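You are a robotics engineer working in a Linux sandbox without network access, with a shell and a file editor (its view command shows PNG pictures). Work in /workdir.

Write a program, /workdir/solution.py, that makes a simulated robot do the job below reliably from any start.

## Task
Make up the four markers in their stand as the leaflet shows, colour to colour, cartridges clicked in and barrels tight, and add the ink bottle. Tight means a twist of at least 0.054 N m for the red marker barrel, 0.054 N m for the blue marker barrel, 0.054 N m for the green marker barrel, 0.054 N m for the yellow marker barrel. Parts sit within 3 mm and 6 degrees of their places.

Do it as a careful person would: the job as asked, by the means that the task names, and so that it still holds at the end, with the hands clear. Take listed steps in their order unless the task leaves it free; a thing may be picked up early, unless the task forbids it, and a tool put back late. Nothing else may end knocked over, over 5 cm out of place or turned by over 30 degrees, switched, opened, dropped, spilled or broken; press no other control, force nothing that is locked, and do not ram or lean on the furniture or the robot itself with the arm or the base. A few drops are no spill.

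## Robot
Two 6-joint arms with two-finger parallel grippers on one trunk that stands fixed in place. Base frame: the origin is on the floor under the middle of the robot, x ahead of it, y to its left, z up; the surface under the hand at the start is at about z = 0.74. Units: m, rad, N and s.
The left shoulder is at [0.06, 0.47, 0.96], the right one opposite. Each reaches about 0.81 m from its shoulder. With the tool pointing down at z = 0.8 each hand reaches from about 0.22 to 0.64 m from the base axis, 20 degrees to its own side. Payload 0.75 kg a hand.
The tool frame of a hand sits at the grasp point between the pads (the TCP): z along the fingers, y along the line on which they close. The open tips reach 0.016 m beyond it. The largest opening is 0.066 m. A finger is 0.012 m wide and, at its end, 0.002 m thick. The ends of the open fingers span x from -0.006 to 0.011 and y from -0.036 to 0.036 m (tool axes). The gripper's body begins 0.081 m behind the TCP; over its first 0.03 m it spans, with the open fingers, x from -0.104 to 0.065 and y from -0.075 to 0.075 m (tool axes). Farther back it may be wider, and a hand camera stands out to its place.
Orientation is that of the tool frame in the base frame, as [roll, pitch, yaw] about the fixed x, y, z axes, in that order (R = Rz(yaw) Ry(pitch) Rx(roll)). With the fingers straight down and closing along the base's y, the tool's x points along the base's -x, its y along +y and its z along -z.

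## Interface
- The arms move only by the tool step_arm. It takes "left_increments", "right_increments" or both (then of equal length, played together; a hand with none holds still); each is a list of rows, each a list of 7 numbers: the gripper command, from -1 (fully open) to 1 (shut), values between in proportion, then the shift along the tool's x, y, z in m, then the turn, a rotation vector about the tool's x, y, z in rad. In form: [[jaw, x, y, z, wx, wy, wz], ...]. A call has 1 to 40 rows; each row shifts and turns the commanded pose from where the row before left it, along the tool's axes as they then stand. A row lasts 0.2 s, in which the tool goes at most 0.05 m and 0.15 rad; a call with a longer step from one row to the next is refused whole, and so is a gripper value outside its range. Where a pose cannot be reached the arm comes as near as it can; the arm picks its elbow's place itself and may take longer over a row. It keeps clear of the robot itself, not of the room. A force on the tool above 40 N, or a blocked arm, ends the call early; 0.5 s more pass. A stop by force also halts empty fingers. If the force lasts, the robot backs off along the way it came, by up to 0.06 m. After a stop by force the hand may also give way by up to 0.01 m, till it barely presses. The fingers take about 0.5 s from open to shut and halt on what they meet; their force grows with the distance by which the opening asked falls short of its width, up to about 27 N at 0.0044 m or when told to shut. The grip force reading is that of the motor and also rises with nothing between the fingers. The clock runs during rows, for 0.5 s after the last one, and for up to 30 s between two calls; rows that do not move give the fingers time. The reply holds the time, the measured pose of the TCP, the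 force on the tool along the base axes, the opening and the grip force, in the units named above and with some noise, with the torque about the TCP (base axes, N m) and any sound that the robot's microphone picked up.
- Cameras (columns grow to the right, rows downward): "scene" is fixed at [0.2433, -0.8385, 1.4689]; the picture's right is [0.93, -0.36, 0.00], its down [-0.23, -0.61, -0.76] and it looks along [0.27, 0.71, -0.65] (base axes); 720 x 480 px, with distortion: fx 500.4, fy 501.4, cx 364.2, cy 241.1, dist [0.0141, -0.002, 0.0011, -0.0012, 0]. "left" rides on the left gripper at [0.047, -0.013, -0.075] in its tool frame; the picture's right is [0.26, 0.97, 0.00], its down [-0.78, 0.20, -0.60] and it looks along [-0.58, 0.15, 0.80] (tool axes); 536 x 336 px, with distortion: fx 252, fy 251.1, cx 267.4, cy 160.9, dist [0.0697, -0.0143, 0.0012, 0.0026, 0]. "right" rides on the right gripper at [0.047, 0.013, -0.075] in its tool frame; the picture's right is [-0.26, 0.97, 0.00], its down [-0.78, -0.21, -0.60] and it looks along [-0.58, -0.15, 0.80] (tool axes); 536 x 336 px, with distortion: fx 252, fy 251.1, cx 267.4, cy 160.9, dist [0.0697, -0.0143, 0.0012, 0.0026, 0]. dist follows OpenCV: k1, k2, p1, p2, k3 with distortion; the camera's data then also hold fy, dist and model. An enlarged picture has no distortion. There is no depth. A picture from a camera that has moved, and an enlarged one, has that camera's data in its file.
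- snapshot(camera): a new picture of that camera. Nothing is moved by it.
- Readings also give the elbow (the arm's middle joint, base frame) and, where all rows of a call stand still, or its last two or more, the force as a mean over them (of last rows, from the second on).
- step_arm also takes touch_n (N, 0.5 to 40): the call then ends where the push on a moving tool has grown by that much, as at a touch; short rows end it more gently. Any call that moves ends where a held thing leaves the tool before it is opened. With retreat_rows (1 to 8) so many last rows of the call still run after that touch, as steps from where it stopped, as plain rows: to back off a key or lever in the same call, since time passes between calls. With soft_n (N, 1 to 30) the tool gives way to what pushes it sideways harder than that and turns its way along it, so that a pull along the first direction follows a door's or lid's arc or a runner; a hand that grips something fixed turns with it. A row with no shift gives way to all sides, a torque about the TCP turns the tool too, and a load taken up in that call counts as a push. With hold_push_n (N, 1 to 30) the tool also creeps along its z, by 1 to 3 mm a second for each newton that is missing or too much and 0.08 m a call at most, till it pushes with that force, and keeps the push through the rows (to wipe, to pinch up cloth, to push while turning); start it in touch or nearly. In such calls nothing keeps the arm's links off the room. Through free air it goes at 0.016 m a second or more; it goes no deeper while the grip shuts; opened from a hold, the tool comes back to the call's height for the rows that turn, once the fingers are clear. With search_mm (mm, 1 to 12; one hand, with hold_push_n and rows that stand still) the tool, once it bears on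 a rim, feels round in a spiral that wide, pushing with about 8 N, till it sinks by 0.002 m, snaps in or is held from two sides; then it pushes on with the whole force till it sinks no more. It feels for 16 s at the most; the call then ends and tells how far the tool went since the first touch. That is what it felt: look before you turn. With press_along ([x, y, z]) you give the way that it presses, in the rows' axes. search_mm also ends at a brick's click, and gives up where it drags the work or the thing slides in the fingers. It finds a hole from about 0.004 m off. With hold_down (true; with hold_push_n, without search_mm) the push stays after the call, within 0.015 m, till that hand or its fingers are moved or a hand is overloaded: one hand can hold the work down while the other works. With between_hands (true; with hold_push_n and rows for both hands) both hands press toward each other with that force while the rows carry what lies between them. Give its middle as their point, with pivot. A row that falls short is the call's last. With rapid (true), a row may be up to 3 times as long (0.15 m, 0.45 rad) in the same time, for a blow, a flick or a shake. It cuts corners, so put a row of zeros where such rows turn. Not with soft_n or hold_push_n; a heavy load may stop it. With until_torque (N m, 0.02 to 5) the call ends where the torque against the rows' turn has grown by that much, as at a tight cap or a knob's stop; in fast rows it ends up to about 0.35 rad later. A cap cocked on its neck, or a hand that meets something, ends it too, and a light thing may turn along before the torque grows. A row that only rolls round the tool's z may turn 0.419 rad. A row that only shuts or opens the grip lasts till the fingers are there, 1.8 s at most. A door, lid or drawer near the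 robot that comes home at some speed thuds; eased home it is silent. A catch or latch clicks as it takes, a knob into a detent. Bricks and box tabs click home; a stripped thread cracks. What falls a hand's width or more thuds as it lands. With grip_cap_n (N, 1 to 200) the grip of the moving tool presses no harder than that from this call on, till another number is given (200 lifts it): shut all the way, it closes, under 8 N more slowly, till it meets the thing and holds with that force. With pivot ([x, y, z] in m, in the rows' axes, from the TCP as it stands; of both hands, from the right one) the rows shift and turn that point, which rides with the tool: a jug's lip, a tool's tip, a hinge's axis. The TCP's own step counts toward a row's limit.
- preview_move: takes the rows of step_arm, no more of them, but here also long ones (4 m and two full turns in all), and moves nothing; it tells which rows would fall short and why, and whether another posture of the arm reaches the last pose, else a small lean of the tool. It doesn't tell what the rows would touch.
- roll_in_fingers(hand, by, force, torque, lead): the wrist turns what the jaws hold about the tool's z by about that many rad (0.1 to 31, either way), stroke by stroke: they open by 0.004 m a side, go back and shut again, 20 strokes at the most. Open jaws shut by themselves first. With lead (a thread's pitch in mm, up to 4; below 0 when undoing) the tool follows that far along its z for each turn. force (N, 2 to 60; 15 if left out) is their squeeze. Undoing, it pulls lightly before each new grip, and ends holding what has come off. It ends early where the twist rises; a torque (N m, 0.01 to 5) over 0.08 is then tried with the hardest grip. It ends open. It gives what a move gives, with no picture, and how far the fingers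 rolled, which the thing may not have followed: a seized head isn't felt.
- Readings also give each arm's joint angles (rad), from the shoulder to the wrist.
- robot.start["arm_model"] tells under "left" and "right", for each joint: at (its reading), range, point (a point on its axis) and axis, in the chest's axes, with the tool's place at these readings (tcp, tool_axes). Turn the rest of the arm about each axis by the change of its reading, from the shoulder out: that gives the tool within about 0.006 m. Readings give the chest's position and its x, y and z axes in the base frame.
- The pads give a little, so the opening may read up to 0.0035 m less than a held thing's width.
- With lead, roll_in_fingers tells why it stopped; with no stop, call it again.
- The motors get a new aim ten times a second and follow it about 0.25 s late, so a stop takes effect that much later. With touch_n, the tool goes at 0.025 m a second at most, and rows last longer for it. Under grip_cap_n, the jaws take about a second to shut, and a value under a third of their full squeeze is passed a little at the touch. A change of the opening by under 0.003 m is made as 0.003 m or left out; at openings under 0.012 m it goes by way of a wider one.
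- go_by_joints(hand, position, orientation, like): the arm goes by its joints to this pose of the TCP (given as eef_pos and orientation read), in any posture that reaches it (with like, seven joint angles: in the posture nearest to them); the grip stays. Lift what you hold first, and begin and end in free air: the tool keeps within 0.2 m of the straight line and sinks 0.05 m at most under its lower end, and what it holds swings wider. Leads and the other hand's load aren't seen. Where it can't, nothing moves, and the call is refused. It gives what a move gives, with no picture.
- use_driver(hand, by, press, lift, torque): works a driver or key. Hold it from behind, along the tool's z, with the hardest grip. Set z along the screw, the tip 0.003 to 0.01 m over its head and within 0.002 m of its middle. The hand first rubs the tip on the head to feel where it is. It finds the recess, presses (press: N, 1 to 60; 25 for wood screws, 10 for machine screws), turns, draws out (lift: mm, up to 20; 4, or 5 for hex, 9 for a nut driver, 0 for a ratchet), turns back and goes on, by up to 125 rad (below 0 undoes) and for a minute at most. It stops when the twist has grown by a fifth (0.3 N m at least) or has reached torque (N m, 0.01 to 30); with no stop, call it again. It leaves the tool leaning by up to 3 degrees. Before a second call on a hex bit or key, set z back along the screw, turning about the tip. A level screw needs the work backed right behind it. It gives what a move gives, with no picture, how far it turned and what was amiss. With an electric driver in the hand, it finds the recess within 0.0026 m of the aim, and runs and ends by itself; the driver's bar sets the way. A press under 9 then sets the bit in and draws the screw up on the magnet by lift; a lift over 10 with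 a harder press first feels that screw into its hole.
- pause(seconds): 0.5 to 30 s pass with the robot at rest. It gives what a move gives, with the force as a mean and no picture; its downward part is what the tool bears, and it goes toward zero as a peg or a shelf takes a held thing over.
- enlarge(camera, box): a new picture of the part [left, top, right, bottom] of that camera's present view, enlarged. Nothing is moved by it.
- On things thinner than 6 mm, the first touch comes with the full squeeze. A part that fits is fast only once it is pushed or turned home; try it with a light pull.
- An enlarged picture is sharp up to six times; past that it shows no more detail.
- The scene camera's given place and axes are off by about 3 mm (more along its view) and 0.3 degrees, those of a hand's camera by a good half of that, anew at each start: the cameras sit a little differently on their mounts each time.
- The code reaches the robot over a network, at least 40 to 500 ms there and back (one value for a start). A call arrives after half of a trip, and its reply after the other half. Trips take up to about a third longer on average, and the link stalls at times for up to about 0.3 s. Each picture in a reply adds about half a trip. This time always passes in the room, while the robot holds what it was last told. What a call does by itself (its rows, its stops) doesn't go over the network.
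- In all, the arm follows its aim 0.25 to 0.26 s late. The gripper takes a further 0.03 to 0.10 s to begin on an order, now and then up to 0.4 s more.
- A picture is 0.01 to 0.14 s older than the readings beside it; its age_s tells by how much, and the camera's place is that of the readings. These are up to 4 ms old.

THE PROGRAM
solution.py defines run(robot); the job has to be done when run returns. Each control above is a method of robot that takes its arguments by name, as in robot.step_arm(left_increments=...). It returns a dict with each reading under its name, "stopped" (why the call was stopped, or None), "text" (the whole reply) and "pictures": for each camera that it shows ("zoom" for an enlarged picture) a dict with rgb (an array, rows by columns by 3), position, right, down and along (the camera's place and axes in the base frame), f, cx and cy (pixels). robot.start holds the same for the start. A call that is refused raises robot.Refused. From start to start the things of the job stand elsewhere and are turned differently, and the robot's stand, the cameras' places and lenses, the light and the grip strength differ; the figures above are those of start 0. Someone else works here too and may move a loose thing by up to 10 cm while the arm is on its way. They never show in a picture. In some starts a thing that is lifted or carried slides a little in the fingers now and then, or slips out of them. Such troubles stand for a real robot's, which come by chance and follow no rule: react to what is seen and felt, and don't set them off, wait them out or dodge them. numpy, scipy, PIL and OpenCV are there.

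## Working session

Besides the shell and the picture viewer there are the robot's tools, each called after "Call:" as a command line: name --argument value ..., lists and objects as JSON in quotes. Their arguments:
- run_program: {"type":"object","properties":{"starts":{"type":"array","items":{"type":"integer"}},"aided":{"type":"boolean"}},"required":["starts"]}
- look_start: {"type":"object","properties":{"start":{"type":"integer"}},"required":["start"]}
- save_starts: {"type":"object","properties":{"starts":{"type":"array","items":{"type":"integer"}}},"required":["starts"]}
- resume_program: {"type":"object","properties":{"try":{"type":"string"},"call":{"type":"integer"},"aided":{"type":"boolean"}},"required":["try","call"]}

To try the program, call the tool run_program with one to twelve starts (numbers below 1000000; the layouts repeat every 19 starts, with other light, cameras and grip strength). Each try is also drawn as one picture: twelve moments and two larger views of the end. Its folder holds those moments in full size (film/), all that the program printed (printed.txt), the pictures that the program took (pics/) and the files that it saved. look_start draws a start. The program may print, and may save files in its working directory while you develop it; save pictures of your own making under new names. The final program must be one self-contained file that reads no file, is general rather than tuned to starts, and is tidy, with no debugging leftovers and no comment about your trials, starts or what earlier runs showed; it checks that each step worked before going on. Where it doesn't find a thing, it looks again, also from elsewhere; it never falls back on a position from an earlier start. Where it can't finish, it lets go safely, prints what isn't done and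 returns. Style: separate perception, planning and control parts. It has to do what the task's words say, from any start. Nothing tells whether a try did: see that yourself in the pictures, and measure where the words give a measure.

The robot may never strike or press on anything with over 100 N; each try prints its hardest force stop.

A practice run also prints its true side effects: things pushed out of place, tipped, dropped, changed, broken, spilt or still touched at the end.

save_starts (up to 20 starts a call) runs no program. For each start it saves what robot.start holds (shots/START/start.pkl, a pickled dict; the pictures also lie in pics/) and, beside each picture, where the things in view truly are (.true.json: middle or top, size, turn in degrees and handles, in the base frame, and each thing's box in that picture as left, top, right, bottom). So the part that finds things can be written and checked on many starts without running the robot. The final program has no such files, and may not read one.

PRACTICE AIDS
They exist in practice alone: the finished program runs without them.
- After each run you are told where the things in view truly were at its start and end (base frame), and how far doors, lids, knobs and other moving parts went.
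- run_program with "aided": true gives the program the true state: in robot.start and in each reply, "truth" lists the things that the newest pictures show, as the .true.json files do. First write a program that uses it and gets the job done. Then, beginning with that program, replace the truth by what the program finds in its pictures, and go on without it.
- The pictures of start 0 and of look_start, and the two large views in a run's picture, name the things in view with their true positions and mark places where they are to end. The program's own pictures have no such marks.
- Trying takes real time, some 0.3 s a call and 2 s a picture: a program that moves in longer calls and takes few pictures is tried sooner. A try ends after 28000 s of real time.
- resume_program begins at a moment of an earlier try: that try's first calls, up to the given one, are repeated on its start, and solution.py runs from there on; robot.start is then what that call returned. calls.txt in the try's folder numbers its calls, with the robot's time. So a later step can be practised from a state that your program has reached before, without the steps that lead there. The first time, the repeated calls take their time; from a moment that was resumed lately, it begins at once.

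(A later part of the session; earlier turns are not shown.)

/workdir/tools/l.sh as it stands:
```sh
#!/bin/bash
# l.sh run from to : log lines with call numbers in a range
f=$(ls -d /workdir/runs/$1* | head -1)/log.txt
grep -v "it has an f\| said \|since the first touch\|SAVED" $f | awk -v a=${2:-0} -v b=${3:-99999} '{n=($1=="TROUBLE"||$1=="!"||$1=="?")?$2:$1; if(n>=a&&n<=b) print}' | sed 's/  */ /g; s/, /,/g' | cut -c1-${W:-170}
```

Call:
run_program --starts '[3,5,6,8,13,15,16,18]' --aided true

```text
start 3: the program ran to its end; ended at 1901 s after 1127 calls; force stops 0; side effects: none; picture: runs/045_start3/film.png
truly, at the start (base frame, m): marker stand middle [0.475, -0.081, 0.76], turned 23.0 degrees; red nib unit middle [0.444, 0.258, 0.756], turned -108.0 degrees; blue nib unit middle [0.322, 0.278, 0.756], turned -125.0 degrees; green nib unit middle [0.308, 0.227, 0.756], turned 117.0 degrees; yellow nib unit middle [0.366, 0.273, 0.756], turned 64.0 degrees; ink bottle middle [0.423, -0.452, 0.779], turned 129.0 degrees; red ink cartridge middle [0.511, 0.274, 0.779], turned -90.0 degrees; red marker barrel middle [0.457, -0.377, 0.789], turned -84.0 degrees; blue ink cartridge middle [0.511, 0.39, 0.779], turned -90.0 degrees; blue marker barrel middle [0.447, -0.288, 0.789], turned -84.0 degrees; green ink cartridge middle [0.511, 0.216, 0.779], turned -90.0 degrees; green marker barrel middle [0.363, -0.297, 0.789], turned -84.0 degrees; yellow ink cartridge middle [0.511, 0.332, 0.779], turned -90.0 degrees; yellow marker barrel middle [0.372, -0.386, 0.789], turned -84.0 degrees; parts board middle [0.456, 0.305, 0.753], turned -90.0 degrees; parts board middle [0.469, -0.356, 0.752], turned -84.0 degrees
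truly, at the end (base frame, m): marker stand middle [0.46, -0.091, 0.76], turned 31.0 degrees; red nib unit middle [0.371, -0.145, 0.775], turned 33.0 degrees; blue nib unit middle [0.415, -0.118, 0.775], turned 92.0 degrees; green nib unit middle [0.46, -0.092, 0.775], turned 91.0 degrees; yellow nib unit middle [0.505, -0.065, 0.775], turned 31.0 degrees; ink bottle middle [0.551, -0.038, 0.8], turned -123.0 degrees; red ink cartridge middle [0.371, -0.145, 0.823], turned -57.0 degrees; red marker barrel middle [0.371, -0.145, 0.833], turned 56.0 degrees; blue ink cartridge middle [0.415, -0.118, 0.823], turned -51.0 degrees; blue marker barrel middle [0.415, -0.118, 0.833], turned -76.0 degrees; green ink cartridge middle [0.46, -0.092, 0.823], turned -69.0 degrees; green marker barrel middle [0.46, -0.092, 0.833], turned -52.0 degrees; yellow ink cartridge middle [0.505, -0.065, 0.823], turned -59.0 degrees; yellow marker barrel middle [0.505, -0.065, 0.833], turned 22.0 degrees; parts board middle [0.468, -0.356, 0.752], turned -84.0 degrees; parts board middle [0.458, 0.306, 0.753], turned -90.0 degrees
all parts are fitted
cpu 98

start 5: the program ran to its end; ended at 2087 s after 1093 calls; force stops 2, the hardest at 40 N; side effects: none; picture: runs/045_start5/film.png
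truly, at the start (base frame, m): marker stand middle [0.538, -0.026, 0.76], turned -157.0 degrees; red nib unit middle [0.438, 0.308, 0.756], turned 2.0 degrees; blue nib unit middle [0.398, 0.2, 0.756], turned 106.0 degrees; green nib unit middle [0.467, 0.236, 0.756], turned -119.0 degrees; yellow nib unit middle [0.392, 0.257, 0.756], turned -9.0 degrees; ink bottle middle [0.564, -0.355, 0.779], turned -75.0 degrees; red ink cartridge middle [0.566, 0.219, 0.779], turned -86.0 degrees; red marker barrel middle [0.496, -0.394, 0.789], turned -99.0 degrees; blue ink cartridge middle [0.558, 0.335, 0.779], turned -86.0 degrees; blue marker barrel middle [0.51, -0.305, 0.789], turned -99.0 degrees; green ink cartridge middle [0.57, 0.161, 0.779], turned -86.0 degrees; green marker barrel middle [0.426, -0.292, 0.789], turned -99.0 degrees; yellow ink cartridge middle [0.562, 0.277, 0.779], turned -86.0 degrees; yellow marker barrel middle [0.412, -0.381, 0.789], turned -99.0 degrees; parts board middle [0.509, 0.246, 0.753], turned -86.0 degrees; parts board middle [0.514, -0.377, 0.752], turned -99.0 degrees
truly, at the end (base frame, m): marker stand middle [0.55, -0.043, 0.76], turned -155.0 degrees; red nib unit middle [0.644, 0.001, 0.775], turned 25.0 degrees; blue nib unit middle [0.597, -0.021, 0.775], turned -95.0 degrees; green nib unit middle [0.55, -0.043, 0.775], turned -155.0 degrees; yellow nib unit middle [0.503, -0.065, 0.775], turned -155.0 degrees; ink bottle middle [0.455, -0.088, 0.8], turned -173.0 degrees; red ink cartridge middle [0.644, 0.001, 0.823], turned -57.0 degrees; red marker barrel middle [0.644, 0.001, 0.833], turned -17.0 degrees; blue ink cartridge middle [0.597, -0.021, 0.823], turned -59.0 degrees; blue marker barrel middle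 [0.597, -0.021, 0.833], turned 91.0 degrees; green ink cartridge middle [0.55, -0.043, 0.823], turned -58.0 degrees; green marker barrel middle [0.55, -0.043, 0.833], turned 104.0 degrees; yellow ink cartridge middle [0.503, -0.065, 0.823], turned -74.0 degrees; yellow marker barrel middle [0.503, -0.065, 0.833], turned -11.0 degrees; parts board middle [0.514, -0.377, 0.752], turned -99.0 degrees
all parts are fitted
cpu 97

start 6: the program ran to its end; ended at 2321 s after 1115 calls; force stops 1, the hardest at 40 N; side effects: none; picture: runs/045_start6/film.png
truly, at the start (base frame, m): marker stand middle [0.514, -0.006, 0.76], turned 45.0 degrees; red nib unit middle [0.432, 0.233, 0.756], turned 73.0 degrees; blue nib unit middle [0.441, 0.377, 0.756], turned 157.0 degrees; green nib unit middle [0.477, 0.299, 0.756], turned -105.0 degrees; yellow nib unit middle [0.406, 0.328, 0.756], turned -165.0 degrees; ink bottle middle [0.421, -0.4, 0.779], turned 170.0 degrees; red ink cartridge middle [0.561, 0.274, 0.779], turned -90.0 degrees; red marker barrel middle [0.478, -0.33, 0.789], turned -100.0 degrees; blue ink cartridge middle [0.561, 0.39, 0.779], turned -90.0 degrees; blue marker barrel middle [0.494, -0.241, 0.789], turned -100.0 degrees; green ink cartridge middle [0.561, 0.216, 0.779], turned -90.0 degrees; green marker barrel middle [0.41, -0.226, 0.789], turned -100.0 degrees; yellow ink cartridge middle [0.561, 0.332, 0.779], turned -90.0 degrees; yellow marker barrel middle [0.394, -0.315, 0.789], turned -100.0 degrees; parts board middle [0.506, 0.305, 0.753], turned -90.0 degrees; parts board middle [0.496, -0.312, 0.752], turned -100.0 degrees
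truly, at the end (base frame, m): marker stand middle [0.395, -0.035, 0.759], turned 17.0 degrees; red nib unit middle [0.295, -0.065, 0.773], turned 17.0 degrees; blue nib unit middle [0.345, -0.05, 0.774], turned 17.0 degrees; green nib unit middle [0.395, -0.035, 0.774], turned 18.0 degrees; yellow nib unit middle [0.445, -0.02, 0.775], turned -163.0 degrees; ink bottle middle [0.496, -0.004, 0.8], turned -86.0 degrees; red marker barrel middle [0.295, -0.065, 0.831], turned -84.0 degrees; blue marker barrel middle [0.345, -0.05, 0.832], turned -84.0 degrees; green marker barrel middle [0.395, -0.035, 0.832], turned -42.0 degrees; yellow marker barrel middle [0.444, -0.02, 0.833], turned -42.0 degrees; parts board middle [0.497, -0.312, 0.752], turned -100.0 degrees; parts board middle [0.505, 0.305, 0.753], turned -90.0 degrees
all parts are fitted
the stand isn't back in its place
cpu 145

start 8: the program ran to its end; ended at 2280 s after 1227 calls; force stops 0; side effects: none; picture: runs/045_start8/film.png
truly, at the start (base frame, m): marker stand middle [0.477, -0.058, 0.76], turned -62.0 degrees; red nib unit middle [0.439, 0.285, 0.756], turned -103.0 degrees; blue nib unit middle [0.444, 0.228, 0.756], turned -13.0 degrees; green nib unit middle [0.33, 0.274, 0.756], turned 41.0 degrees; yellow nib unit middle [0.344, 0.231, 0.756], turned -57.0 degrees; ink bottle middle [0.334, -0.496, 0.779], turned -167.0 degrees; red ink cartridge middle [0.511, 0.224, 0.779], turned -90.0 degrees; red marker barrel middle [0.467, -0.452, 0.789], turned -93.0 degrees; blue ink cartridge middle [0.511, 0.34, 0.779], turned -90.0 degrees; blue marker barrel middle [0.472, -0.362, 0.789], turned -93.0 degrees; green ink cartridge middle [0.511, 0.166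, 0.779], turned -90.0 degrees; green marker barrel middle [0.387, -0.357, 0.789], turned -93.0 degrees; yellow ink cartridge middle [0.511, 0.282, 0.779], turned -90.0 degrees; yellow marker barrel middle [0.382, -0.447, 0.789], turned -93.0 degrees; parts board middle [0.456, 0.255, 0.753], turned -90.0 degrees
truly, at the end (base frame, m): marker stand middle [0.484, -0.075, 0.76], turned -57.0 degrees; red nib unit middle [0.427, 0.012, 0.775], turned -57.0 degrees; blue nib unit middle [0.455, -0.031, 0.775], turned -57.0 degrees; green nib unit middle [0.484, -0.074, 0.775], turned -56.0 degrees; yellow nib unit middle [0.512, -0.118, 0.775], turned -57.0 degrees; ink bottle middle [0.542, -0.163, 0.8], turned -164.0 degrees; red marker barrel middle [0.427, 0.012, 0.833], turned -139.0 degrees; blue marker barrel middle [0.455, -0.031, 0.833], turned -30.0 degrees; green marker barrel middle [0.484, -0.074, 0.833], turned -45.0 degrees; yellow marker barrel middle [0.512, -0.118, 0.833], turned -46.0 degrees; parts board middle [0.488, -0.432, 0.752], turned -93.0 degrees; parts board middle [0.454, 0.256, 0.753], turned -90.0 degrees
all parts are fitted
cpu 120

start 13: the program ran to its end; ended at 2124 s after 1076 calls; force stops 0; side effects: none; picture: runs/045_start13/film.png
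truly, at the start (base frame, m): marker stand middle [0.517, -0.082, 0.76], turned -33.0 degrees; blue nib unit middle [0.354, 0.172, 0.756], turned 72.0 degrees; green nib unit middle [0.488, 0.294, 0.756], turned -79.0 degrees; yellow nib unit middle [0.362, 0.26, 0.756], turned -66.0 degrees; ink bottle middle [0.423, -0.502, 0.779], turned 133.0 degrees; red ink cartridge middle [0.562, 0.211, 0.779], turned -93.0 degrees; red marker barrel middle [0.502, -0.418, 0.789], turned -95.0 degrees; blue ink cartridge middle [0.569, 0.326, 0.779], turned -93.0 degrees; blue marker barrel middle [0.51, -0.329, 0.789], turned -95.0 degrees; green marker barrel middle [0.425, -0.322, 0.789], turned -95.0 degrees; yellow ink cartridge middle [0.566, 0.268, 0.779], turned -93.0 degrees; yellow marker barrel middle [0.418, -0.411, 0.789], turned -95.0 degrees; parts board middle [0.519, -0.4, 0.752], turned -95.0 degrees; parts board middle [0.509, 0.245, 0.753], turned -93.0 degrees
truly, at the end (base frame, m): marker stand middle [0.496, -0.086, 0.76], turned -39.0 degrees; blue nib unit middle [0.455, -0.053, 0.775], turned -39.0 degrees; green nib unit middle [0.495, -0.086, 0.775], turned -39.0 degrees; yellow nib unit middle [0.536, -0.118, 0.775], turned -39.0 degrees; ink bottle middle [0.578, -0.152, 0.8], turned -56.0 degrees; red ink cartridge middle [0.414, -0.02, 0.823], turned -129.0 degrees; red marker barrel middle [0.414, -0.02, 0.833], turned 46.0 degrees; blue ink cartridge middle [0.455, -0.053, 0.823], turned -81.0 degrees; blue marker barrel middle [0.455, -0.053, 0.833], turned -134.0 degrees; green ink cartridge middle [0.495, -0.086, 0.823], turned -45.0 degrees; green marker barrel middle [0.495, -0.086, 0.833], turned -89.0 degrees; yellow ink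 cartridge middle [0.536, -0.118, 0.823], turned -43.0 degrees; yellow marker barrel middle [0.536, -0.118, 0.833], turned -89.0 degrees; parts board middle [0.519, -0.4, 0.752], turned -95.0 degrees
all parts are fitted
cpu 105

start 15: the program ran to its end; ended at 2171 s after 1188 calls; force stops 0; side effects: none; picture: runs/045_start15/film.png
truly, at the start (base frame, m): marker stand middle [0.557, -0.127, 0.76], turned -95.0 degrees; red nib unit middle [0.303, 0.233, 0.756], turned -54.0 degrees; blue nib unit middle [0.447, 0.233, 0.756], turned -56.0 degrees; green nib unit middle [0.287, 0.192, 0.756], turned 59.0 degrees; yellow nib unit middle [0.349, 0.243, 0.756], turned 178.0 degrees; ink bottle middle [0.347, -0.541, 0.779], turned -64.0 degrees; red ink cartridge middle [0.508, 0.176, 0.779], turned -92.0 degrees; red marker barrel middle [0.458, -0.491, 0.789], turned -98.0 degrees; blue ink cartridge middle [0.513, 0.292, 0.779], turned -92.0 degrees; blue marker barrel middle [0.47, -0.402, 0.789], turned -98.0 degrees; green ink cartridge middle [0.506, 0.118, 0.779], turned -92.0 degrees; green marker barrel middle [0.386, -0.39, 0.789], turned -98.0 degrees; yellow ink cartridge middle [0.51, 0.234, 0.779], turned -92.0 degrees; yellow marker barrel middle [0.373, -0.479, 0.789], turned -98.0 degrees; parts board middle [0.475, -0.473, 0.752], turned -98.0 degrees; parts board middle [0.454, 0.21, 0.753], turned -92.0 degrees
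truly, at the end (base frame, m): marker stand middle [0.556, -0.145, 0.76], turned -104.0 degrees; red nib unit middle [0.58, -0.044, 0.775], turned 16.0 degrees; blue nib unit middle [0.568, -0.094, 0.775], turned -44.0 degrees; green nib unit middle [0.556, -0.145, 0.775], turned -103.0 degrees; yellow nib unit middle [0.543, -0.195, 0.775], turned -104.0 degrees; ink bottle middle [0.531, -0.247, 0.8], turned -90.0 degrees; red ink cartridge middle [0.58, -0.044, 0.823], turned -90.0 degrees; red marker barrel middle [0.58, -0.044, 0.833], turned -85.0 degrees; blue ink cartridge middle [0.568, -0.094, 0.823], turned -88.0 degrees; blue marker barrel middle [0.568, -0.094, 0.833], turned 155.0 degrees; green ink cartridge middle [0.556, -0.145, 0.823], turned -57.0 degrees; green marker barrel middle [0.556, -0.145, 0.833], turned 156.0 degrees; yellow ink cartridge middle [0.543, -0.195, 0.823], turned -65.0 degrees; yellow marker barrel middle [0.543, -0.195, 0.833], turned 154.0 degrees; parts board middle [0.474, -0.473, 0.752], turned -98.0 degrees
setback: the green nib unit can't be put in as it is held
   at call 316
setback: the green nib unit can't be handed over as it is held
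   at call 321
setback: the green nib unit can't be handed over as it is held
   at call 326
all parts are fitted
cpu 117

start 16: the program ran to its end; ended at 2013 s after 1138 calls; force stops 0; side effects: none; picture: runs/045_start16/film.png
truly, at the start (base frame, m): marker stand middle [0.519, -0.049, 0.76], turned 80.0 degrees; red nib unit middle [0.419, 0.193, 0.756], turned -88.0 degrees; blue nib unit middle [0.393, 0.28, 0.756], turned 140.0 degrees; green nib unit middle [0.28, 0.231, 0.748], turned -16.0 degrees; yellow nib unit middle [0.343, 0.23, 0.756], turned -45.0 degrees; ink bottle middle [0.483, -0.466, 0.779], turned -159.0 degrees; red ink cartridge middle [0.511, 0.225, 0.779], turned -89.0 degrees; red marker barrel middle [0.446, -0.386, 0.789], turned -82.0 degrees; blue ink cartridge middle [0.508, 0.341, 0.779], turned -89.0 degrees; blue marker barrel middle [0.433, -0.297, 0.789], turned -82.0 degrees; green ink cartridge middle [0.512, 0.167, 0.779], turned -89.0 degrees; green marker barrel middle [0.349, -0.309, 0.789], turned -82.0 degrees; yellow ink cartridge middle [0.51, 0.283, 0.779], turned -89.0 degrees; yellow marker barrel middle [0.362, -0.398, 0.789], turned -82.0 degrees; parts board middle [0.455, 0.255, 0.753], turned -89.0 degrees; parts board middle [0.458, -0.364, 0.752], turned -82.0 degrees
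truly, at the end (base frame, m): marker stand middle [0.531, -0.062, 0.76], turned 73.0 degrees; red nib unit middle [0.5, -0.161, 0.775], turned 133.0 degrees; blue nib unit middle [0.515, -0.112, 0.775], turned 73.0 degrees; green nib unit middle [0.531, -0.062, 0.775], turned 134.0 degrees; yellow nib unit middle [0.546, -0.013, 0.775], turned 73.0 degrees; ink bottle middle [0.562, 0.038, 0.8], turned -15.0 degrees; red ink cartridge middle [0.5, -0.161, 0.823], turned -44.0 degrees; red marker barrel middle [0.5, -0.161, 0.833], turned -3.0 degrees; blue ink cartridge middle [0.515, -0.112, 0.823], turned -72.0 degrees; blue marker barrel middle [0.515, -0.112, 0.833], turned 60.0 degrees; green ink cartridge middle [0.531, -0.062, 0.823], turned -48.0 degrees; green marker barrel middle [0.531, -0.062, 0.833], turned -22.0 degrees; yellow ink cartridge middle [0.546, -0.013, 0.823], turned -12.0 degrees; yellow marker barrel middle [0.546, -0.013, 0.833], turned 7.0 degrees; parts board middle [0.47, -0.386, 0.752], turned -87.0 degrees; parts board middle [0.454, 0.256, 0.753], turned -88.0 degrees
all parts are fitted
cpu 112

start 18: the program ran to its end; ended at 1888 s after 1086 calls; force stops 0; side effects: none; picture: runs/045_start18/film.png
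truly, at the start (base frame, m): marker stand middle [0.514, -0.019, 0.76], turned 73.0 degrees; red nib unit middle [0.339, 0.241, 0.756], turned -110.0 degrees; blue nib unit middle [0.39, 0.371, 0.756], turned 65.0 degrees; green nib unit middle [0.337, 0.277, 0.756], turned 33.0 degrees; yellow nib unit middle [0.335, 0.347, 0.756], turned 28.0 degrees; ink bottle middle [0.332, -0.442, 0.779], turned 45.0 degrees; red ink cartridge middle [0.464, 0.259, 0.779], turned -91.0 degrees; red marker barrel middle [0.381, -0.371, 0.789], turned -100.0 degrees; blue ink cartridge middle [0.465, 0.375, 0.779], turned -91.0 degrees; blue marker barrel middle [0.396, -0.283, 0.789], turned -100.0 degrees; green ink cartridge middle [0.463, 0.201, 0.779], turned -91.0 degrees; green marker barrel middle [0.312, -0.269, 0.789], turned -100.0 degrees; yellow ink cartridge middle [0.464, 0.317, 0.779], turned -91.0 degrees; yellow marker barrel middle [0.297, -0.357, 0.789], turned -100.0 degrees; parts board middle [0.409, 0.291, 0.753], turned -91.0 degrees; parts board middle [0.399, -0.354, 0.752], turned -100.0 degrees
truly, at the end (base frame, m): marker stand middle [0.519, -0.037, 0.76], turned 80.0 degrees; red nib unit middle [0.501, -0.14, 0.775], turned 140.0 degrees; blue nib unit middle [0.51, -0.089, 0.775], turned 140.0 degrees; green nib unit middle [0.519, -0.038, 0.775], turned 80.0 degrees; yellow nib unit middle [0.528, 0.014, 0.775], turned 80.0 degrees; ink bottle middle [0.537, 0.067, 0.8], turned -129.0 degrees; red ink cartridge middle [0.501, -0.14, 0.823], turned -39.0 degrees; red marker barrel middle [0.501, -0.14, 0.833], turned -20.0 degrees; blue ink cartridge middle [0.51, -0.089, 0.823], turned -54.0 degrees; blue marker barrel middle [0.51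, -0.089, 0.833], turned -19.0 degrees; green ink cartridge middle [0.519, -0.038, 0.823], turned -68.0 degrees; green marker barrel middle [0.519, -0.038, 0.833], turned -19.0 degrees; yellow ink cartridge middle [0.528, 0.014, 0.823], turned -6.0 degrees; yellow marker barrel middle [0.528, 0.014, 0.833], turned 10.0 degrees; parts board middle [0.4, -0.354, 0.752], turned -100.0 degrees; parts board middle [0.411, 0.297, 0.753], turned -90.0 degrees
all parts are fitted
cpu 116
```

```bash
cd /workdir; for s in 3 5 6 8 13 15 16 18; do echo "== $s"; grep -h " probe \| neck \| screwed " runs/045_start$s/log.txt | awk '{ if($2=="screwed") printf "S(%.1f) ",$3; else {gsub(/[\[\],]/,""); printf "%s%s:%s ", substr($2,1,1),$3,$6} }'; echo; done; W=170 tools/l.sh 045_start6 0 2000 | grep " stroke \| drag \| locate \| front \|stopped\| done " | cut -c1-140
```

```text
== 3
pr:11.3 pr:11.6 pr:11.2 pr:11.9 pr:11.5 pr:11.6 pr:11.7 pr:2.4 pr:3.8 pr:3.1 pr:10.8 pr:2.8 pl:2.8 pl:1.2 pl:2.0 pl:1.7 pr:53.4 nr:7.0 S(23.6) pr:54.3 nr:7.5 S(19.4) pr:52.7 nr:4.4 S(19.2) pr:53.3 nr:8.4 S(19.2) pr:3.4 
== 5
pr:3.0 pr:3.0 pr:2.4 pl:1.1 pl:3.0 pl:1.2 pl:0.6 pl:1.4 pr:54.1 nr:8.7 S(19.5) pr:53.9 nr:4.5 S(19.2) pr:53.4 nr:8.7 S(21.3) pr:52.9 nr:6.2 S(19.2) pr:10.1 pr:10.4 pr:10.3 pr:3.0 
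== 6
pr:1.8 pr:2.8 pr:2.1 pl:2.9 pl:1.8 pl:3.0 pl:1.8 pl:1.3 pr:54.2 nr:5.1 S(19.1) pr:52.2 nr:5.4 S(19.0) pr:49.7 nr:8.7 S(24.7) pr:53.8 nr:9.4 S(24.5) pr:3.5 
== 8
pr:11.2 pr:11.3 pr:11.8 pr:11.4 pr:11.5 pr:11.6 pr:2.2 pr:2.5 pr:10.6 pr:10.0 pr:2.7 pr:10.4 pr:3.2 pl:1.3 pl:1.8 pl:-0.3 pl:1.2 pr:54.0 nr:8.8 S(21.5) pr:53.6 nr:6.9 S(19.1) pr:54.0 nr:5.1 S(19.2) pr:54.4 nr:7.4 S(19.3) pr:8.9 pr:0.4 
== 13
pr:10.9 pr:3.4 pr:2.5 pr:9.6 pr:1.9 pr:2.5 pl:2.7 pl:3.0 pl:1.9 pl:2.7 pr:53.9 nr:3.9 S(18.9) pr:54.4 nr:7.9 S(19.0) pr:49.1 nr:5.4 S(19.0) pr:53.5 nr:7.6 S(19.0) pr:1.6 
== 15
pr:2.8 pr:2.2 pr:3.2 pl:2.5 pl:4.8 pl:1.4 pl:2.2 pl:1.5 pl:1.2 pr:53.3 nr:8.7 S(19.3) pr:54.3 nr:5.3 S(19.5) pr:53.6 nr:5.7 S(19.2) pr:51.9 nr:8.6 S(21.4) pr:10.8 pr:1.8 
== 16
pr:11.7 pr:0.9 pr:2.3 pl:11.6 pl:3.2 pr:3.0 pl:1.5 pl:3.0 pl:2.7 pl:1.6 pr:53.6 nr:5.6 S(19.2) pr:54.4 nr:8.8 S(24.7) pr:54.7 nr:8.9 S(19.7) pr:50.3 nr:5.0 S(19.2) pr:3.2 
== 18
pr:1.8 pr:1.9 pr:2.6 pr:2.5 pl:2.4 pl:2.1 pl:1.4 pl:2.9 pr:53.5 nr:4.5 S(19.0) pr:53.9 nr:5.1 S(19.1) pr:54.1 nr:5.5 S(19.1) pr:54.7 nr:9.4 S(19.3) pr:0.9 
 60 front 0.29200000000000015 0.7253924892607346
60 stroke R red [-0.175 0.001 0. ] lean 10 to [ 0.3588 -0.042 0.3935]
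 87 drag r [-1.5,-0.3,-1.8] lag [14,-18,20,5,0,8] w 0.0
 94 locate v27 ([0.3,-6.8,-1.3,2.3,-0.8,-2.9],0.96,430) (([0.364,-0.044,0.759],20.0,1),array([ 0.3616,-0.0482,0.3424]))
94 stroke R recess [ 0.064 -0.093 0. ] lean 20 to [ 0.4186 -0.0991 -0.059 ]
 115 drag r [-7.7,9.6,5.9] lag [-78,4,9,-40,11,-8] w 0.0
 122 locate v28 ([-15.1,10.4,0.3,1.4,0.3,-0.3],0.97,340) (([0.407,-0.084,0.759],-3.0,1),array([ 0.4041,-0.0878,-0.0646]))
182 done green nib unit ([0.0,0.0,-0.5],0.0,1) 398.3 cpu 40
243 done yellow nib unit ([-0.9,-0.3,0.5],0.0,1) 513.3 cpu 48
298 done red nib unit ([-0.2,0.5,-0.5],-1.0,1) 615.0 cpu 55
336 done blue nib unit ([-0.1,0.3,-0.5],0.0,1) 682.2 cpu 57
389 done red ink cartridge ([-1.2,0.5,-1.0],23.0,1) 771.9 cpu 62
445 done blue ink cartridge ([-1.1,0.2,-0.0],-30.0,1) 870.4 cpu 67
503 done green ink cartridge ([-1.0,-0.1,-0.0],-1.0,1) 966.4 cpu 70
559 done yellow ink cartridge ([-0.9,-0.3,1.0],-3.0,1) 1061.1 cpu 72
 ! 644 stopped in row 29 (right hand) the torque grew by the amount asked; the commanded pose is now the measured one
663 done red marker barrel ([-0.2,0.5,-1.0],20.0,1) 1294.5 cpu 78
 ! 744 stopped in row 28 (right hand) the torque grew by the amount asked; the commanded pose is now the measured one
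761 done blue marker barrel ([-0.1,0.3,-0.0],20.0,1) 1515.3 cpu 83
 ! 873 stopped in row 31 (right hand) the torque grew by the amount asked; the commanded pose is now the measured one
887 done green marker barrel ([0.0,0.0,-0.0],2.0,1) 1801.8 cpu 88
 ! 974 stopped in row 30 (right hand) the torque grew by the amount asked; the commanded pose is now the measured one
989 done yellow marker barrel ([0.1,-0.3,1.0],3.0,1) 2051.4 cpu 91
1026 done ink bottle ([-0.8,-0.5,0.5],19.0,1) 2115.0 cpu 95
1026 stroke R side [ 0. -0.07 -0.02] [0.07 0.161 0. ] lean 40 to [0.4644 0.0713 0.1298]
 1050 drag r [0.8,0.7,-1.1] lag [22,15,-6,4,5,6] w 0.0
 1057 locate v148 ([-65.1,-2.9,-0.5,1.0,-0.9,2.2],0.99,238) (([0.402,0.064,0.759],10.0,1),array([0.4002,0.06 ,0.1685]))
1057 stroke L side [-0.04 0.07 -0.02] [ 0.017 -0.099 0. ] lean 40 to [ 0.4243 -0.0284 0.3847]
 1076 drag l [-0.2,0.1,-0.2] lag [12,16,-19,6,-9,9] w 0.0
 1083 locate v149 ([-33.5,2.2,-0.0,-1.0,-1.0,-5.5],0.78,256) (([0.395,-0.035,0.759],17.0,1),array([ 0.3925,-0.039 ,0.2891]))
1083 stroke L side [-0.04 0.07 -0.02] [ 0.015 -0.02 0. ] lean 20 to [ 0.4082 -0.0578 0.3149]
 ! 1090 stopped in row 2 (left hand) the force on the tool passed its limit at 40 N (the readings are from after the stop); the commanded po
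 1090 drag l [-11.1,22.2,0.8] lag [0,28,5,-3,1,-2] w 0.0
 1097 locate v150 ([-9.2,22.5,-0.2,0.0,-0.3,-1.7],0.95,336) (([0.395,-0.035,0.759],17.0,1),array([ 0.3925,-0.0392,0.2853]))
```

View /workdir/runs/045_start6/film.png

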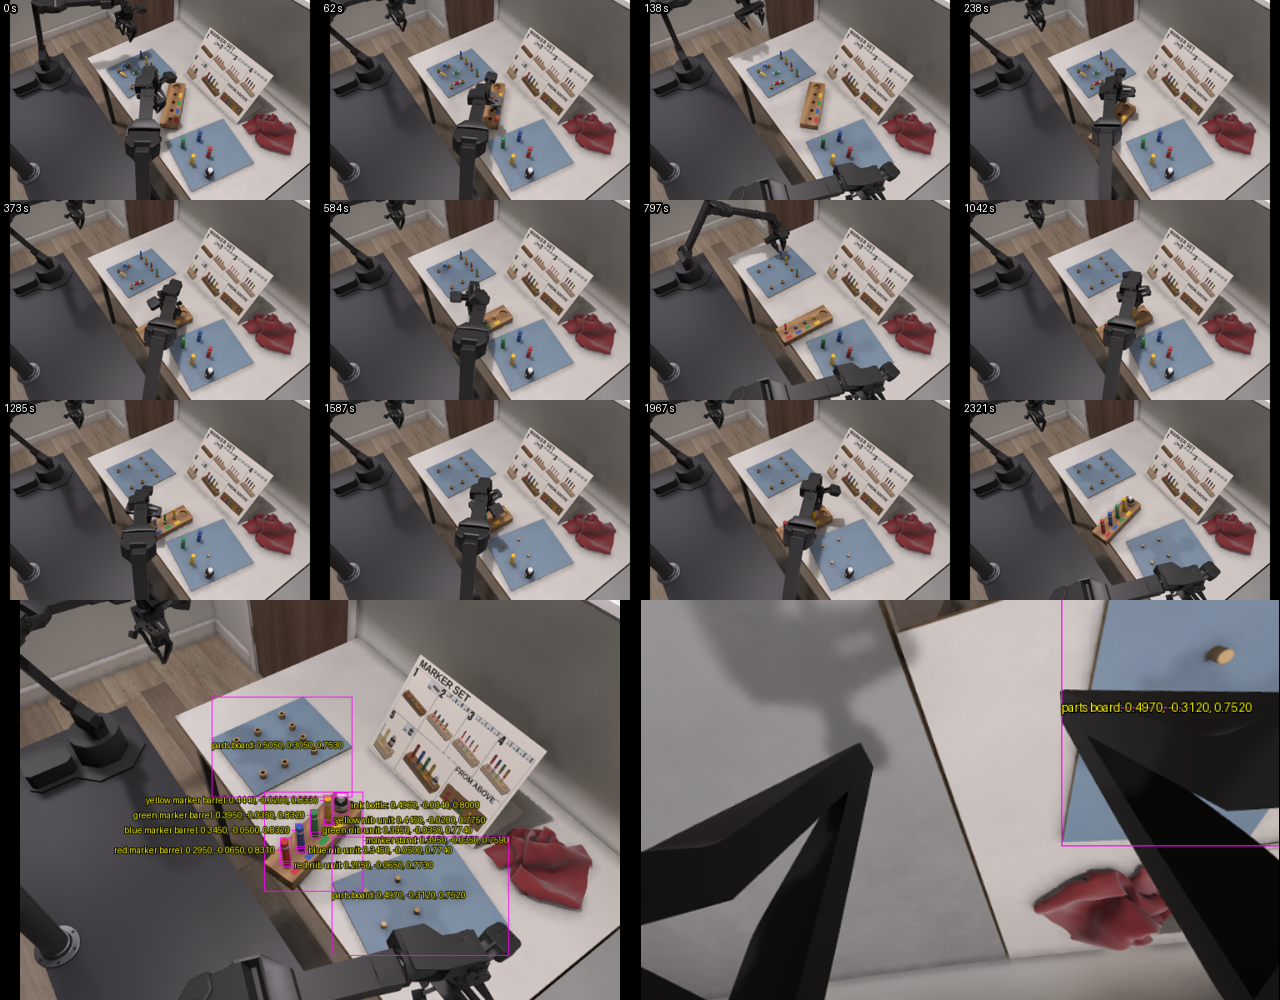

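```bash
cd /workdir; wc -l src/*.py; cat src/i_job.py
```

```text
   256 src/a_geom.py
   187 src/b_edges.py
   194 src/c_shapes.py
   263 src/d_find.py
    63 src/e_calib.py
   550 src/f_plan.py
   184 src/f_shove.py
   318 src/g_control.py
   468 src/h_hand.py
   338 src/i_job.py
  2821 total


# ======================================================================
# The job
# ======================================================================

UPRIGHT_REACH, BOTTLE_REACH, LEANING_REACH = 0.58, 0.68, 0.725   # from a shoulder, as the fingers lean more and more
SETBACKS = 7   # per part, before it is given up


class Job:
    """The left hand fetches nibs and cartridges; the right one, which reaches the stand upright, does the rest."""

    def __init__(self, robot):
        self.link, self.scene = Link(robot), Scene()
        chest = np.array(robot.start["chest position"], float)
        self.hands = [Hand(Arm(self.link, name, Kinematics(robot.start["arm_model"][name], chest)), self.scene)
                      for name in ("left", "right")]
        self.left, self.right = self.hands
        self.left.partner, self.right.partner = self.right, self.left
        self.arms = [hand.kin for hand in self.hands]
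        self.home, self.current, self.strokes = None, None, 0

    def working(self, hand):
        """A hand, with the other one out of its way."""
        hand.partner.park()
        return hand

    def hand_of(self, kin):
        return self.working(self.hands[self.arms.index(kin)])

    # ---- finding things

    def scene_view(self):
        view = View(self.link.call("snapshot", camera="scene")["pictures"]["scene"])
        view.white = white_of(view)
        return view

    def look_at(self, target, unlike=()):
        """A picture of a place by the hand that is nearer to it, or else by the other; None if neither can."""
        for hand in sorted(self.hands, key=lambda hand: norm(target - hand.kin.shoulder)):
            view = self.working(hand).look_at(target, unlike=unlike)
            if view:
                return view
        return None

    def locate_stand(self, hand=None):
        """Find the stand, first about where it was and then all over the table."""
        scene, views = self.scene, []
        places = [scene.stand[:3, 3]] * 2 + [np.array([x, y, STAND_TOP]) for x in (0.42, 0.55) for y in (0.0, -0.15, 0.15)]
        for place in places:
            view = hand.look_at(place) if hand and not views else self.look_at(place, views)
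            fit = view and find_stand(view, scene.filled())
            dbg("locate", view, fit, scene.stand)
            if fit:
                scene.put_stand(fit.T)
                return
            views += [view] if view else []
            hand = None
        raise Trouble("the stand isn't to be found")

    def calibrate_arms(self):
        """Learn both arms' errors from the stand. Returns the pictures taken."""
        scene = self.scene
        scene.stand = stand_pose([0.5, 0.0, 0.0])
        for hand in self.hands:
            hand.park()
        fit = find_stand(self.scene_view())
        if fit:
            scene.put_stand(fit.T)
        else:
            self.locate_stand()
        for _ in range(3):
            seen = [self.working(hand).sightings() for hand in self.hands]
            if all(len(sightings) >= 4 for _, sightings in seen):
                group = [sighting for _, sightings in seen for sighting in sightings]
                place = calibrate([group])[0]
                misfits = [norm(sighting.misfit(place)) for sighting in group]
                dbg("calibrated", place, np.round(misfits, 1))
                if np.percentile(misfits, 80) < 8:
                    scene.put_stand(stand_pose(place))
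                    return [hand.arm.corrected(view) for hand, (views, _) in zip(self.hands, seen) for view in views]
                for kin in self.arms:
                    kin.set_errors(np.zeros(18))
            self.locate_stand()
        raise Trouble("the arms couldn't be calibrated")

    def view_board(self, hand):
        """Pictures that take in the whole of the board on a hand's side."""
        self.working(hand)
        return [view for y in (0.25, 0.45) for view in [hand.look_at(np.array([0.45, hand.side * y, BOARD_TOP]), 0.36)] if view]

    def survey(self, earlier):
        """Find the boards, the parts on them and the table's edge."""
        scene, every = self.scene, list(earlier)
        for hand, shapes in ((self.right, (BARREL, BOTTLE)), (self.left, (NIB, CARTRIDGE))):
            views = self.view_board(hand)
            fit = find_board(views, hand.side)
            board = fit.T if fit else shift(0.45, hand.side * 0.35, BOARD_TOP)
            for x, y in ((-0.11, -0.06), (-0.11, 0.06), (0.03, 0.06), (0.03, -0.06)):
                views += [view for view in [hand.look_at(apply(board, [x, y, 0.0]), unlike=views[2:])] if view]
            fit = find_board(views, hand.side)
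            if fit:
                scene.put_board(hand.side, fit.T)
                scene.back = max(scene.back, fit.T[0, 3] + BOARD_HALF[0] + 0.06)
            for view in views: dbg("survey", view, None, None)
            self.take_stock(views[2:], [part for part in scene.parts.values() if part.shape in shapes])
            for view in views[2:]:
                scene.add_collars(find_collars(view, scene.on_board))
            every += views
        front = find_front(every)
        scene.front = front if front else min([board[0, 3] - BOARD_HALF[0] for board in scene.boards.values()], default=0.3)
        scene.unseen, self.home = 0.0, scene.stand
        dbg("front", front, scene.back)

    def take_stock(self, views, parts):
        """Place each of some missing parts where the pictures show it best and no other part is."""
        scene = self.scene
        found = [(fit, part) for part in parts
                 for fit in agreed_parts(views, part.shape, part.colour, scene.floor, scene.in_work_area)]
        for fit, part in sorted(found, key=lambda pair: -pair[0].score):
            middle = apply(fit.T, EZ * part.shape.length / 2)
            taken = any(other.colour == part.colour and other.shape is not COLLAR and norm(other.middle - middle) < 0.03
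                        for other in scene.things())
            if part.T is None and fit.score > 0.2 and not taken:
                scene.rest(part, fit.T)
                dbg("stock", part, fit.score)

    def search(self, part):
        """Look for a missing part, first where it last was and then farther and farther from there."""
        scene, views = self.scene, []
        if part.last_seen is not None and norm((part.last_seen - scene.seat(part)[:3, 3])[:2]) < 0.03:
            scene.put_in(part)   # it may have dropped into its seat
            with contextlib.suppress(Trouble):
                self.working(self.right).check_seat(part, PUT_IN[part.shape], at_hand=False)
            if part.T is not None:
                return
        if part.last_seen is not None and scene.on_board(part.last_seen):   # the whole board may have been moved
            hand = min(self.hands, key=lambda hand: norm(part.last_seen - hand.kin.shoulder))
            fit = find_board(self.view_board(hand), hand.side)
            dbg("board", fit and place_of(fit.T), place_of(scene.boards[hand.side]))
            if fit and norm(fit.T[:2, 3] - scene.boards.get(hand.side, fit.T)[:2, 3]) > 0.006:
                scene.put_board(hand.side, fit.T)
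        last = scene.stand[:3, 3] if part.last_seen is None else part.last_seen
        last = np.array([*last[:2], BOARD_TOP])
        places = sorted((np.array([x, y, BOARD_TOP]) for x in (scene.front + 0.08, scene.front + 0.25)
                         for y in np.arange(-0.6, 0.61, 0.15)), key=lambda place: norm(place - last))
        for place in [last] + places:
            for _ in range(2):
                view = self.look_at(place, views[-1:])
                views += [view] if view else []
                if view: dbg("search", view, None, None)
            self.take_stock(views[-2:], [part])
            if part.T is not None:
                return
        part.setbacks += 3
        raise Trouble(f"the {part.name} isn't to be found")

    # ---- the steps

    def slide_stand(self, shortfall):
        """Slide the stand, with whichever hands are free, until a measure of its place is met. Returns whether it is."""
        scene = self.scene
        for _ in range(8):
            if shortfall(planar(scene.stand[:3, 3]), heading(scene.stand[:3, 0])) <= 0:
                return True
            stroke = next_stroke(scene, [hand.kin for hand in self.hands if not hand.held], shortfall)
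            if stroke is None or self.strokes >= 30:
                break
            self.strokes += 1
            dbg("stroke", stroke)
            hand, before = self.hand_of(stroke.kin), scene.stand
            hand.shove(stroke)
            self.locate_stand(hand)
            if travel(before, scene.stand) < 0.3 * travel(before, stroke.stand):
                scene.failed_strokes.append((stroke.kin, planar(stroke.stations[0]), planar(stroke.way)))
        return False

    def fetch(self, parts):
        """Take up the handiest of some loose parts."""
        self.current, pick = best_move(self.arms, self.scene, parts)
        if pick is None:
            self.current = part = min(parts, key=lambda part: part.setbacks)
            part.lose()
            raise Trouble(f"there is no way to take the {part.name}")
        part, hand = self.current, self.hand_of(pick.kin)
        hand.arm.grip(pick.opening)
        if not hand.inspect(part, pick.tool):
            part.setbacks += 0.5
            return
        pick = best_move(self.arms, self.scene, [part])[1]
        if pick is None:
            raise Trouble(f"there is no room to take the {part.name}")
        dbg("pick", part, pick)
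        hand = self.hand_of(pick.kin)
        hand.take(part, pick)
        if pick.leave is None:
            hand.check_held()
        else:
            hand.put_down(pick.leave)

    def deliver(self, hand):
        """Bring the part that a hand holds to its seat, by way of the other hand if need be."""
        part = self.current = hand.held
        if best_seating(hand.kin, self.scene, part, hand.grasp) is None:
            self.working(hand).partner.receive()
            hand = hand.partner
        self.working(hand).insert()
        hand.check_seat(part, PUT_IN[part.shape])

    def fasten(self, part):
        self.current = part
        if part.shape is CARTRIDGE and not part.clicked:
            self.working(self.right).click_in(part)
        elif part.shape is BARREL:
            self.working(self.right).screw_on(part)
            self.right.check_seat(part, FITTED)
        part.done = True
        dbg("done", part)

    def workable(self, shape):
        """A measure of how far places of the stand are from letting the arms fit a kind of part and what follows it."""
        scene, right = self.scene, self.right.kin
        if shape is BOTTLE:
            return within_reach(scene, [scene.parts[BOTTLE, None]], [(right, BOTTLE_REACH)])
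        reaches = [(right, UPRIGHT_REACH)] + ([] if shape is BARREL else [(self.left.kin, LEANING_REACH)])
        return within_reach(scene, [scene.parts[BARREL, colour] for colour in COLOURS], reaches)

    def advance(self, parts):
        """Do the next thing toward getting some parts of one kind into the stand."""
        self.slide_stand(self.workable(parts[0].shape))
        holding = [hand for hand in self.hands if hand.held]
        seated = [part for part in parts if part.in_stand]
        missing = [part for part in parts if part.T is None]
        if holding:
            self.deliver(holding[0])
        elif seated:
            self.fasten(seated[0])
        elif missing:
            self.current = missing[0]
            self.search(missing[0])
        else:
            self.fetch(parts)

    def lay_down(self, hand):
        part = hand.held
        T = best_laying(hand.kin, self.scene, part, hand.grasp)
        if T is None:
            raise Trouble(f"there is no place to leave the {part.name}")
        self.working(hand).put_down(T)
        part.lose()

    def recover(self, trouble):
        """Get both hands into free air and catch up with what has changed."""
        print(f"setback: {trouble}")
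        dbg("trouble", trouble)
        if self.current:
            self.current.setbacks += 1
        for hand in sorted(self.hands, key=lambda hand: bool(hand.held)):
            if not hand.parked():
                hand.retreat()
        for hand in self.hands:
            hand.park()
        self.locate_stand()
        for hand in self.hands:
            hand.fumbles += 1
            if hand.held and hand.fumbles > 2:
                self.lay_down(hand)

    def due(self, shape):
        """The parts of a kind that are still to be fitted and can be."""
        under = {CARTRIDGE: NIB, BARREL: CARTRIDGE}.get(shape)
        return [part for part in self.scene.parts.values() if part.shape is shape and not part.done
                and part.setbacks < SETBACKS and (under is None or self.scene.parts[under, part.colour].done)]

    def attempt(self, step, *arguments):
        """Run a step; after a setback, recover. Returns whether the step went through."""
        self.current = None
        try:
            step(*arguments)
            return True
        except Trouble as trouble:
            try:
                self.recover(trouble)
            except Trouble as further:
                print(f"setback: {further}")
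                dbg("trouble", further)
            return False

    def prepare(self):
        self.survey(self.calibrate_arms())

    def fit_all(self, shape):
        for _ in range(60):
            if not self.due(shape):
                break
            self.attempt(self.advance, self.due(shape))

    def return_stand(self):
        for _ in range(2):
            if self.attempt(self.slide_stand, near_to(self.home)):
                break

    def review(self, part):
        self.current = part
        self.working(self.right).check_seat(part, FITTED, at_hand=False)

    def assemble(self):
        """Fit the parts in the leaflet's order, put the stand back, and make good what a last look finds amiss."""
        for _ in range(2):
            for shape in (NIB, CARTRIDGE, BARREL):
                self.fit_all(shape)
            if self.workable(BOTTLE)(planar(self.home[:3, 3]), heading(self.home[:3, 0])) < -0.02:
                self.return_stand()   # the empty recess gives the fingers a hold
            self.fit_all(BOTTLE)
            self.return_stand()
            shown = [part for part in self.scene.parts.values() if part.done and part.shape in (BARREL, BOTTLE)]
            if all([self.attempt(self.review, part) for part in shown]):
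                break

    def finish(self):
        """Lay down whatever is still held, get the hands clear and tell what isn't done."""
        for hand in self.hands * 2:
            if hand.still_holds():
                self.attempt(self.lay_down, hand)
        for hand in self.hands:
            self.attempt(hand.park)
        left_over = [part.name for part in self.scene.parts.values() if not part.done]
        print("not fitted: " + ", ".join(left_over) if left_over else "all parts are fitted")
        if self.home is not None and near_to(self.home)(planar(self.scene.stand[:3, 3]), heading(self.scene.stand[:3, 0])) > 0.01:
            print("the stand isn't back in its place")


def run(robot):
    job = Job(robot)
    if any(job.attempt(job.prepare) for _ in range(3)):
        job.assemble()
    job.finish()
```

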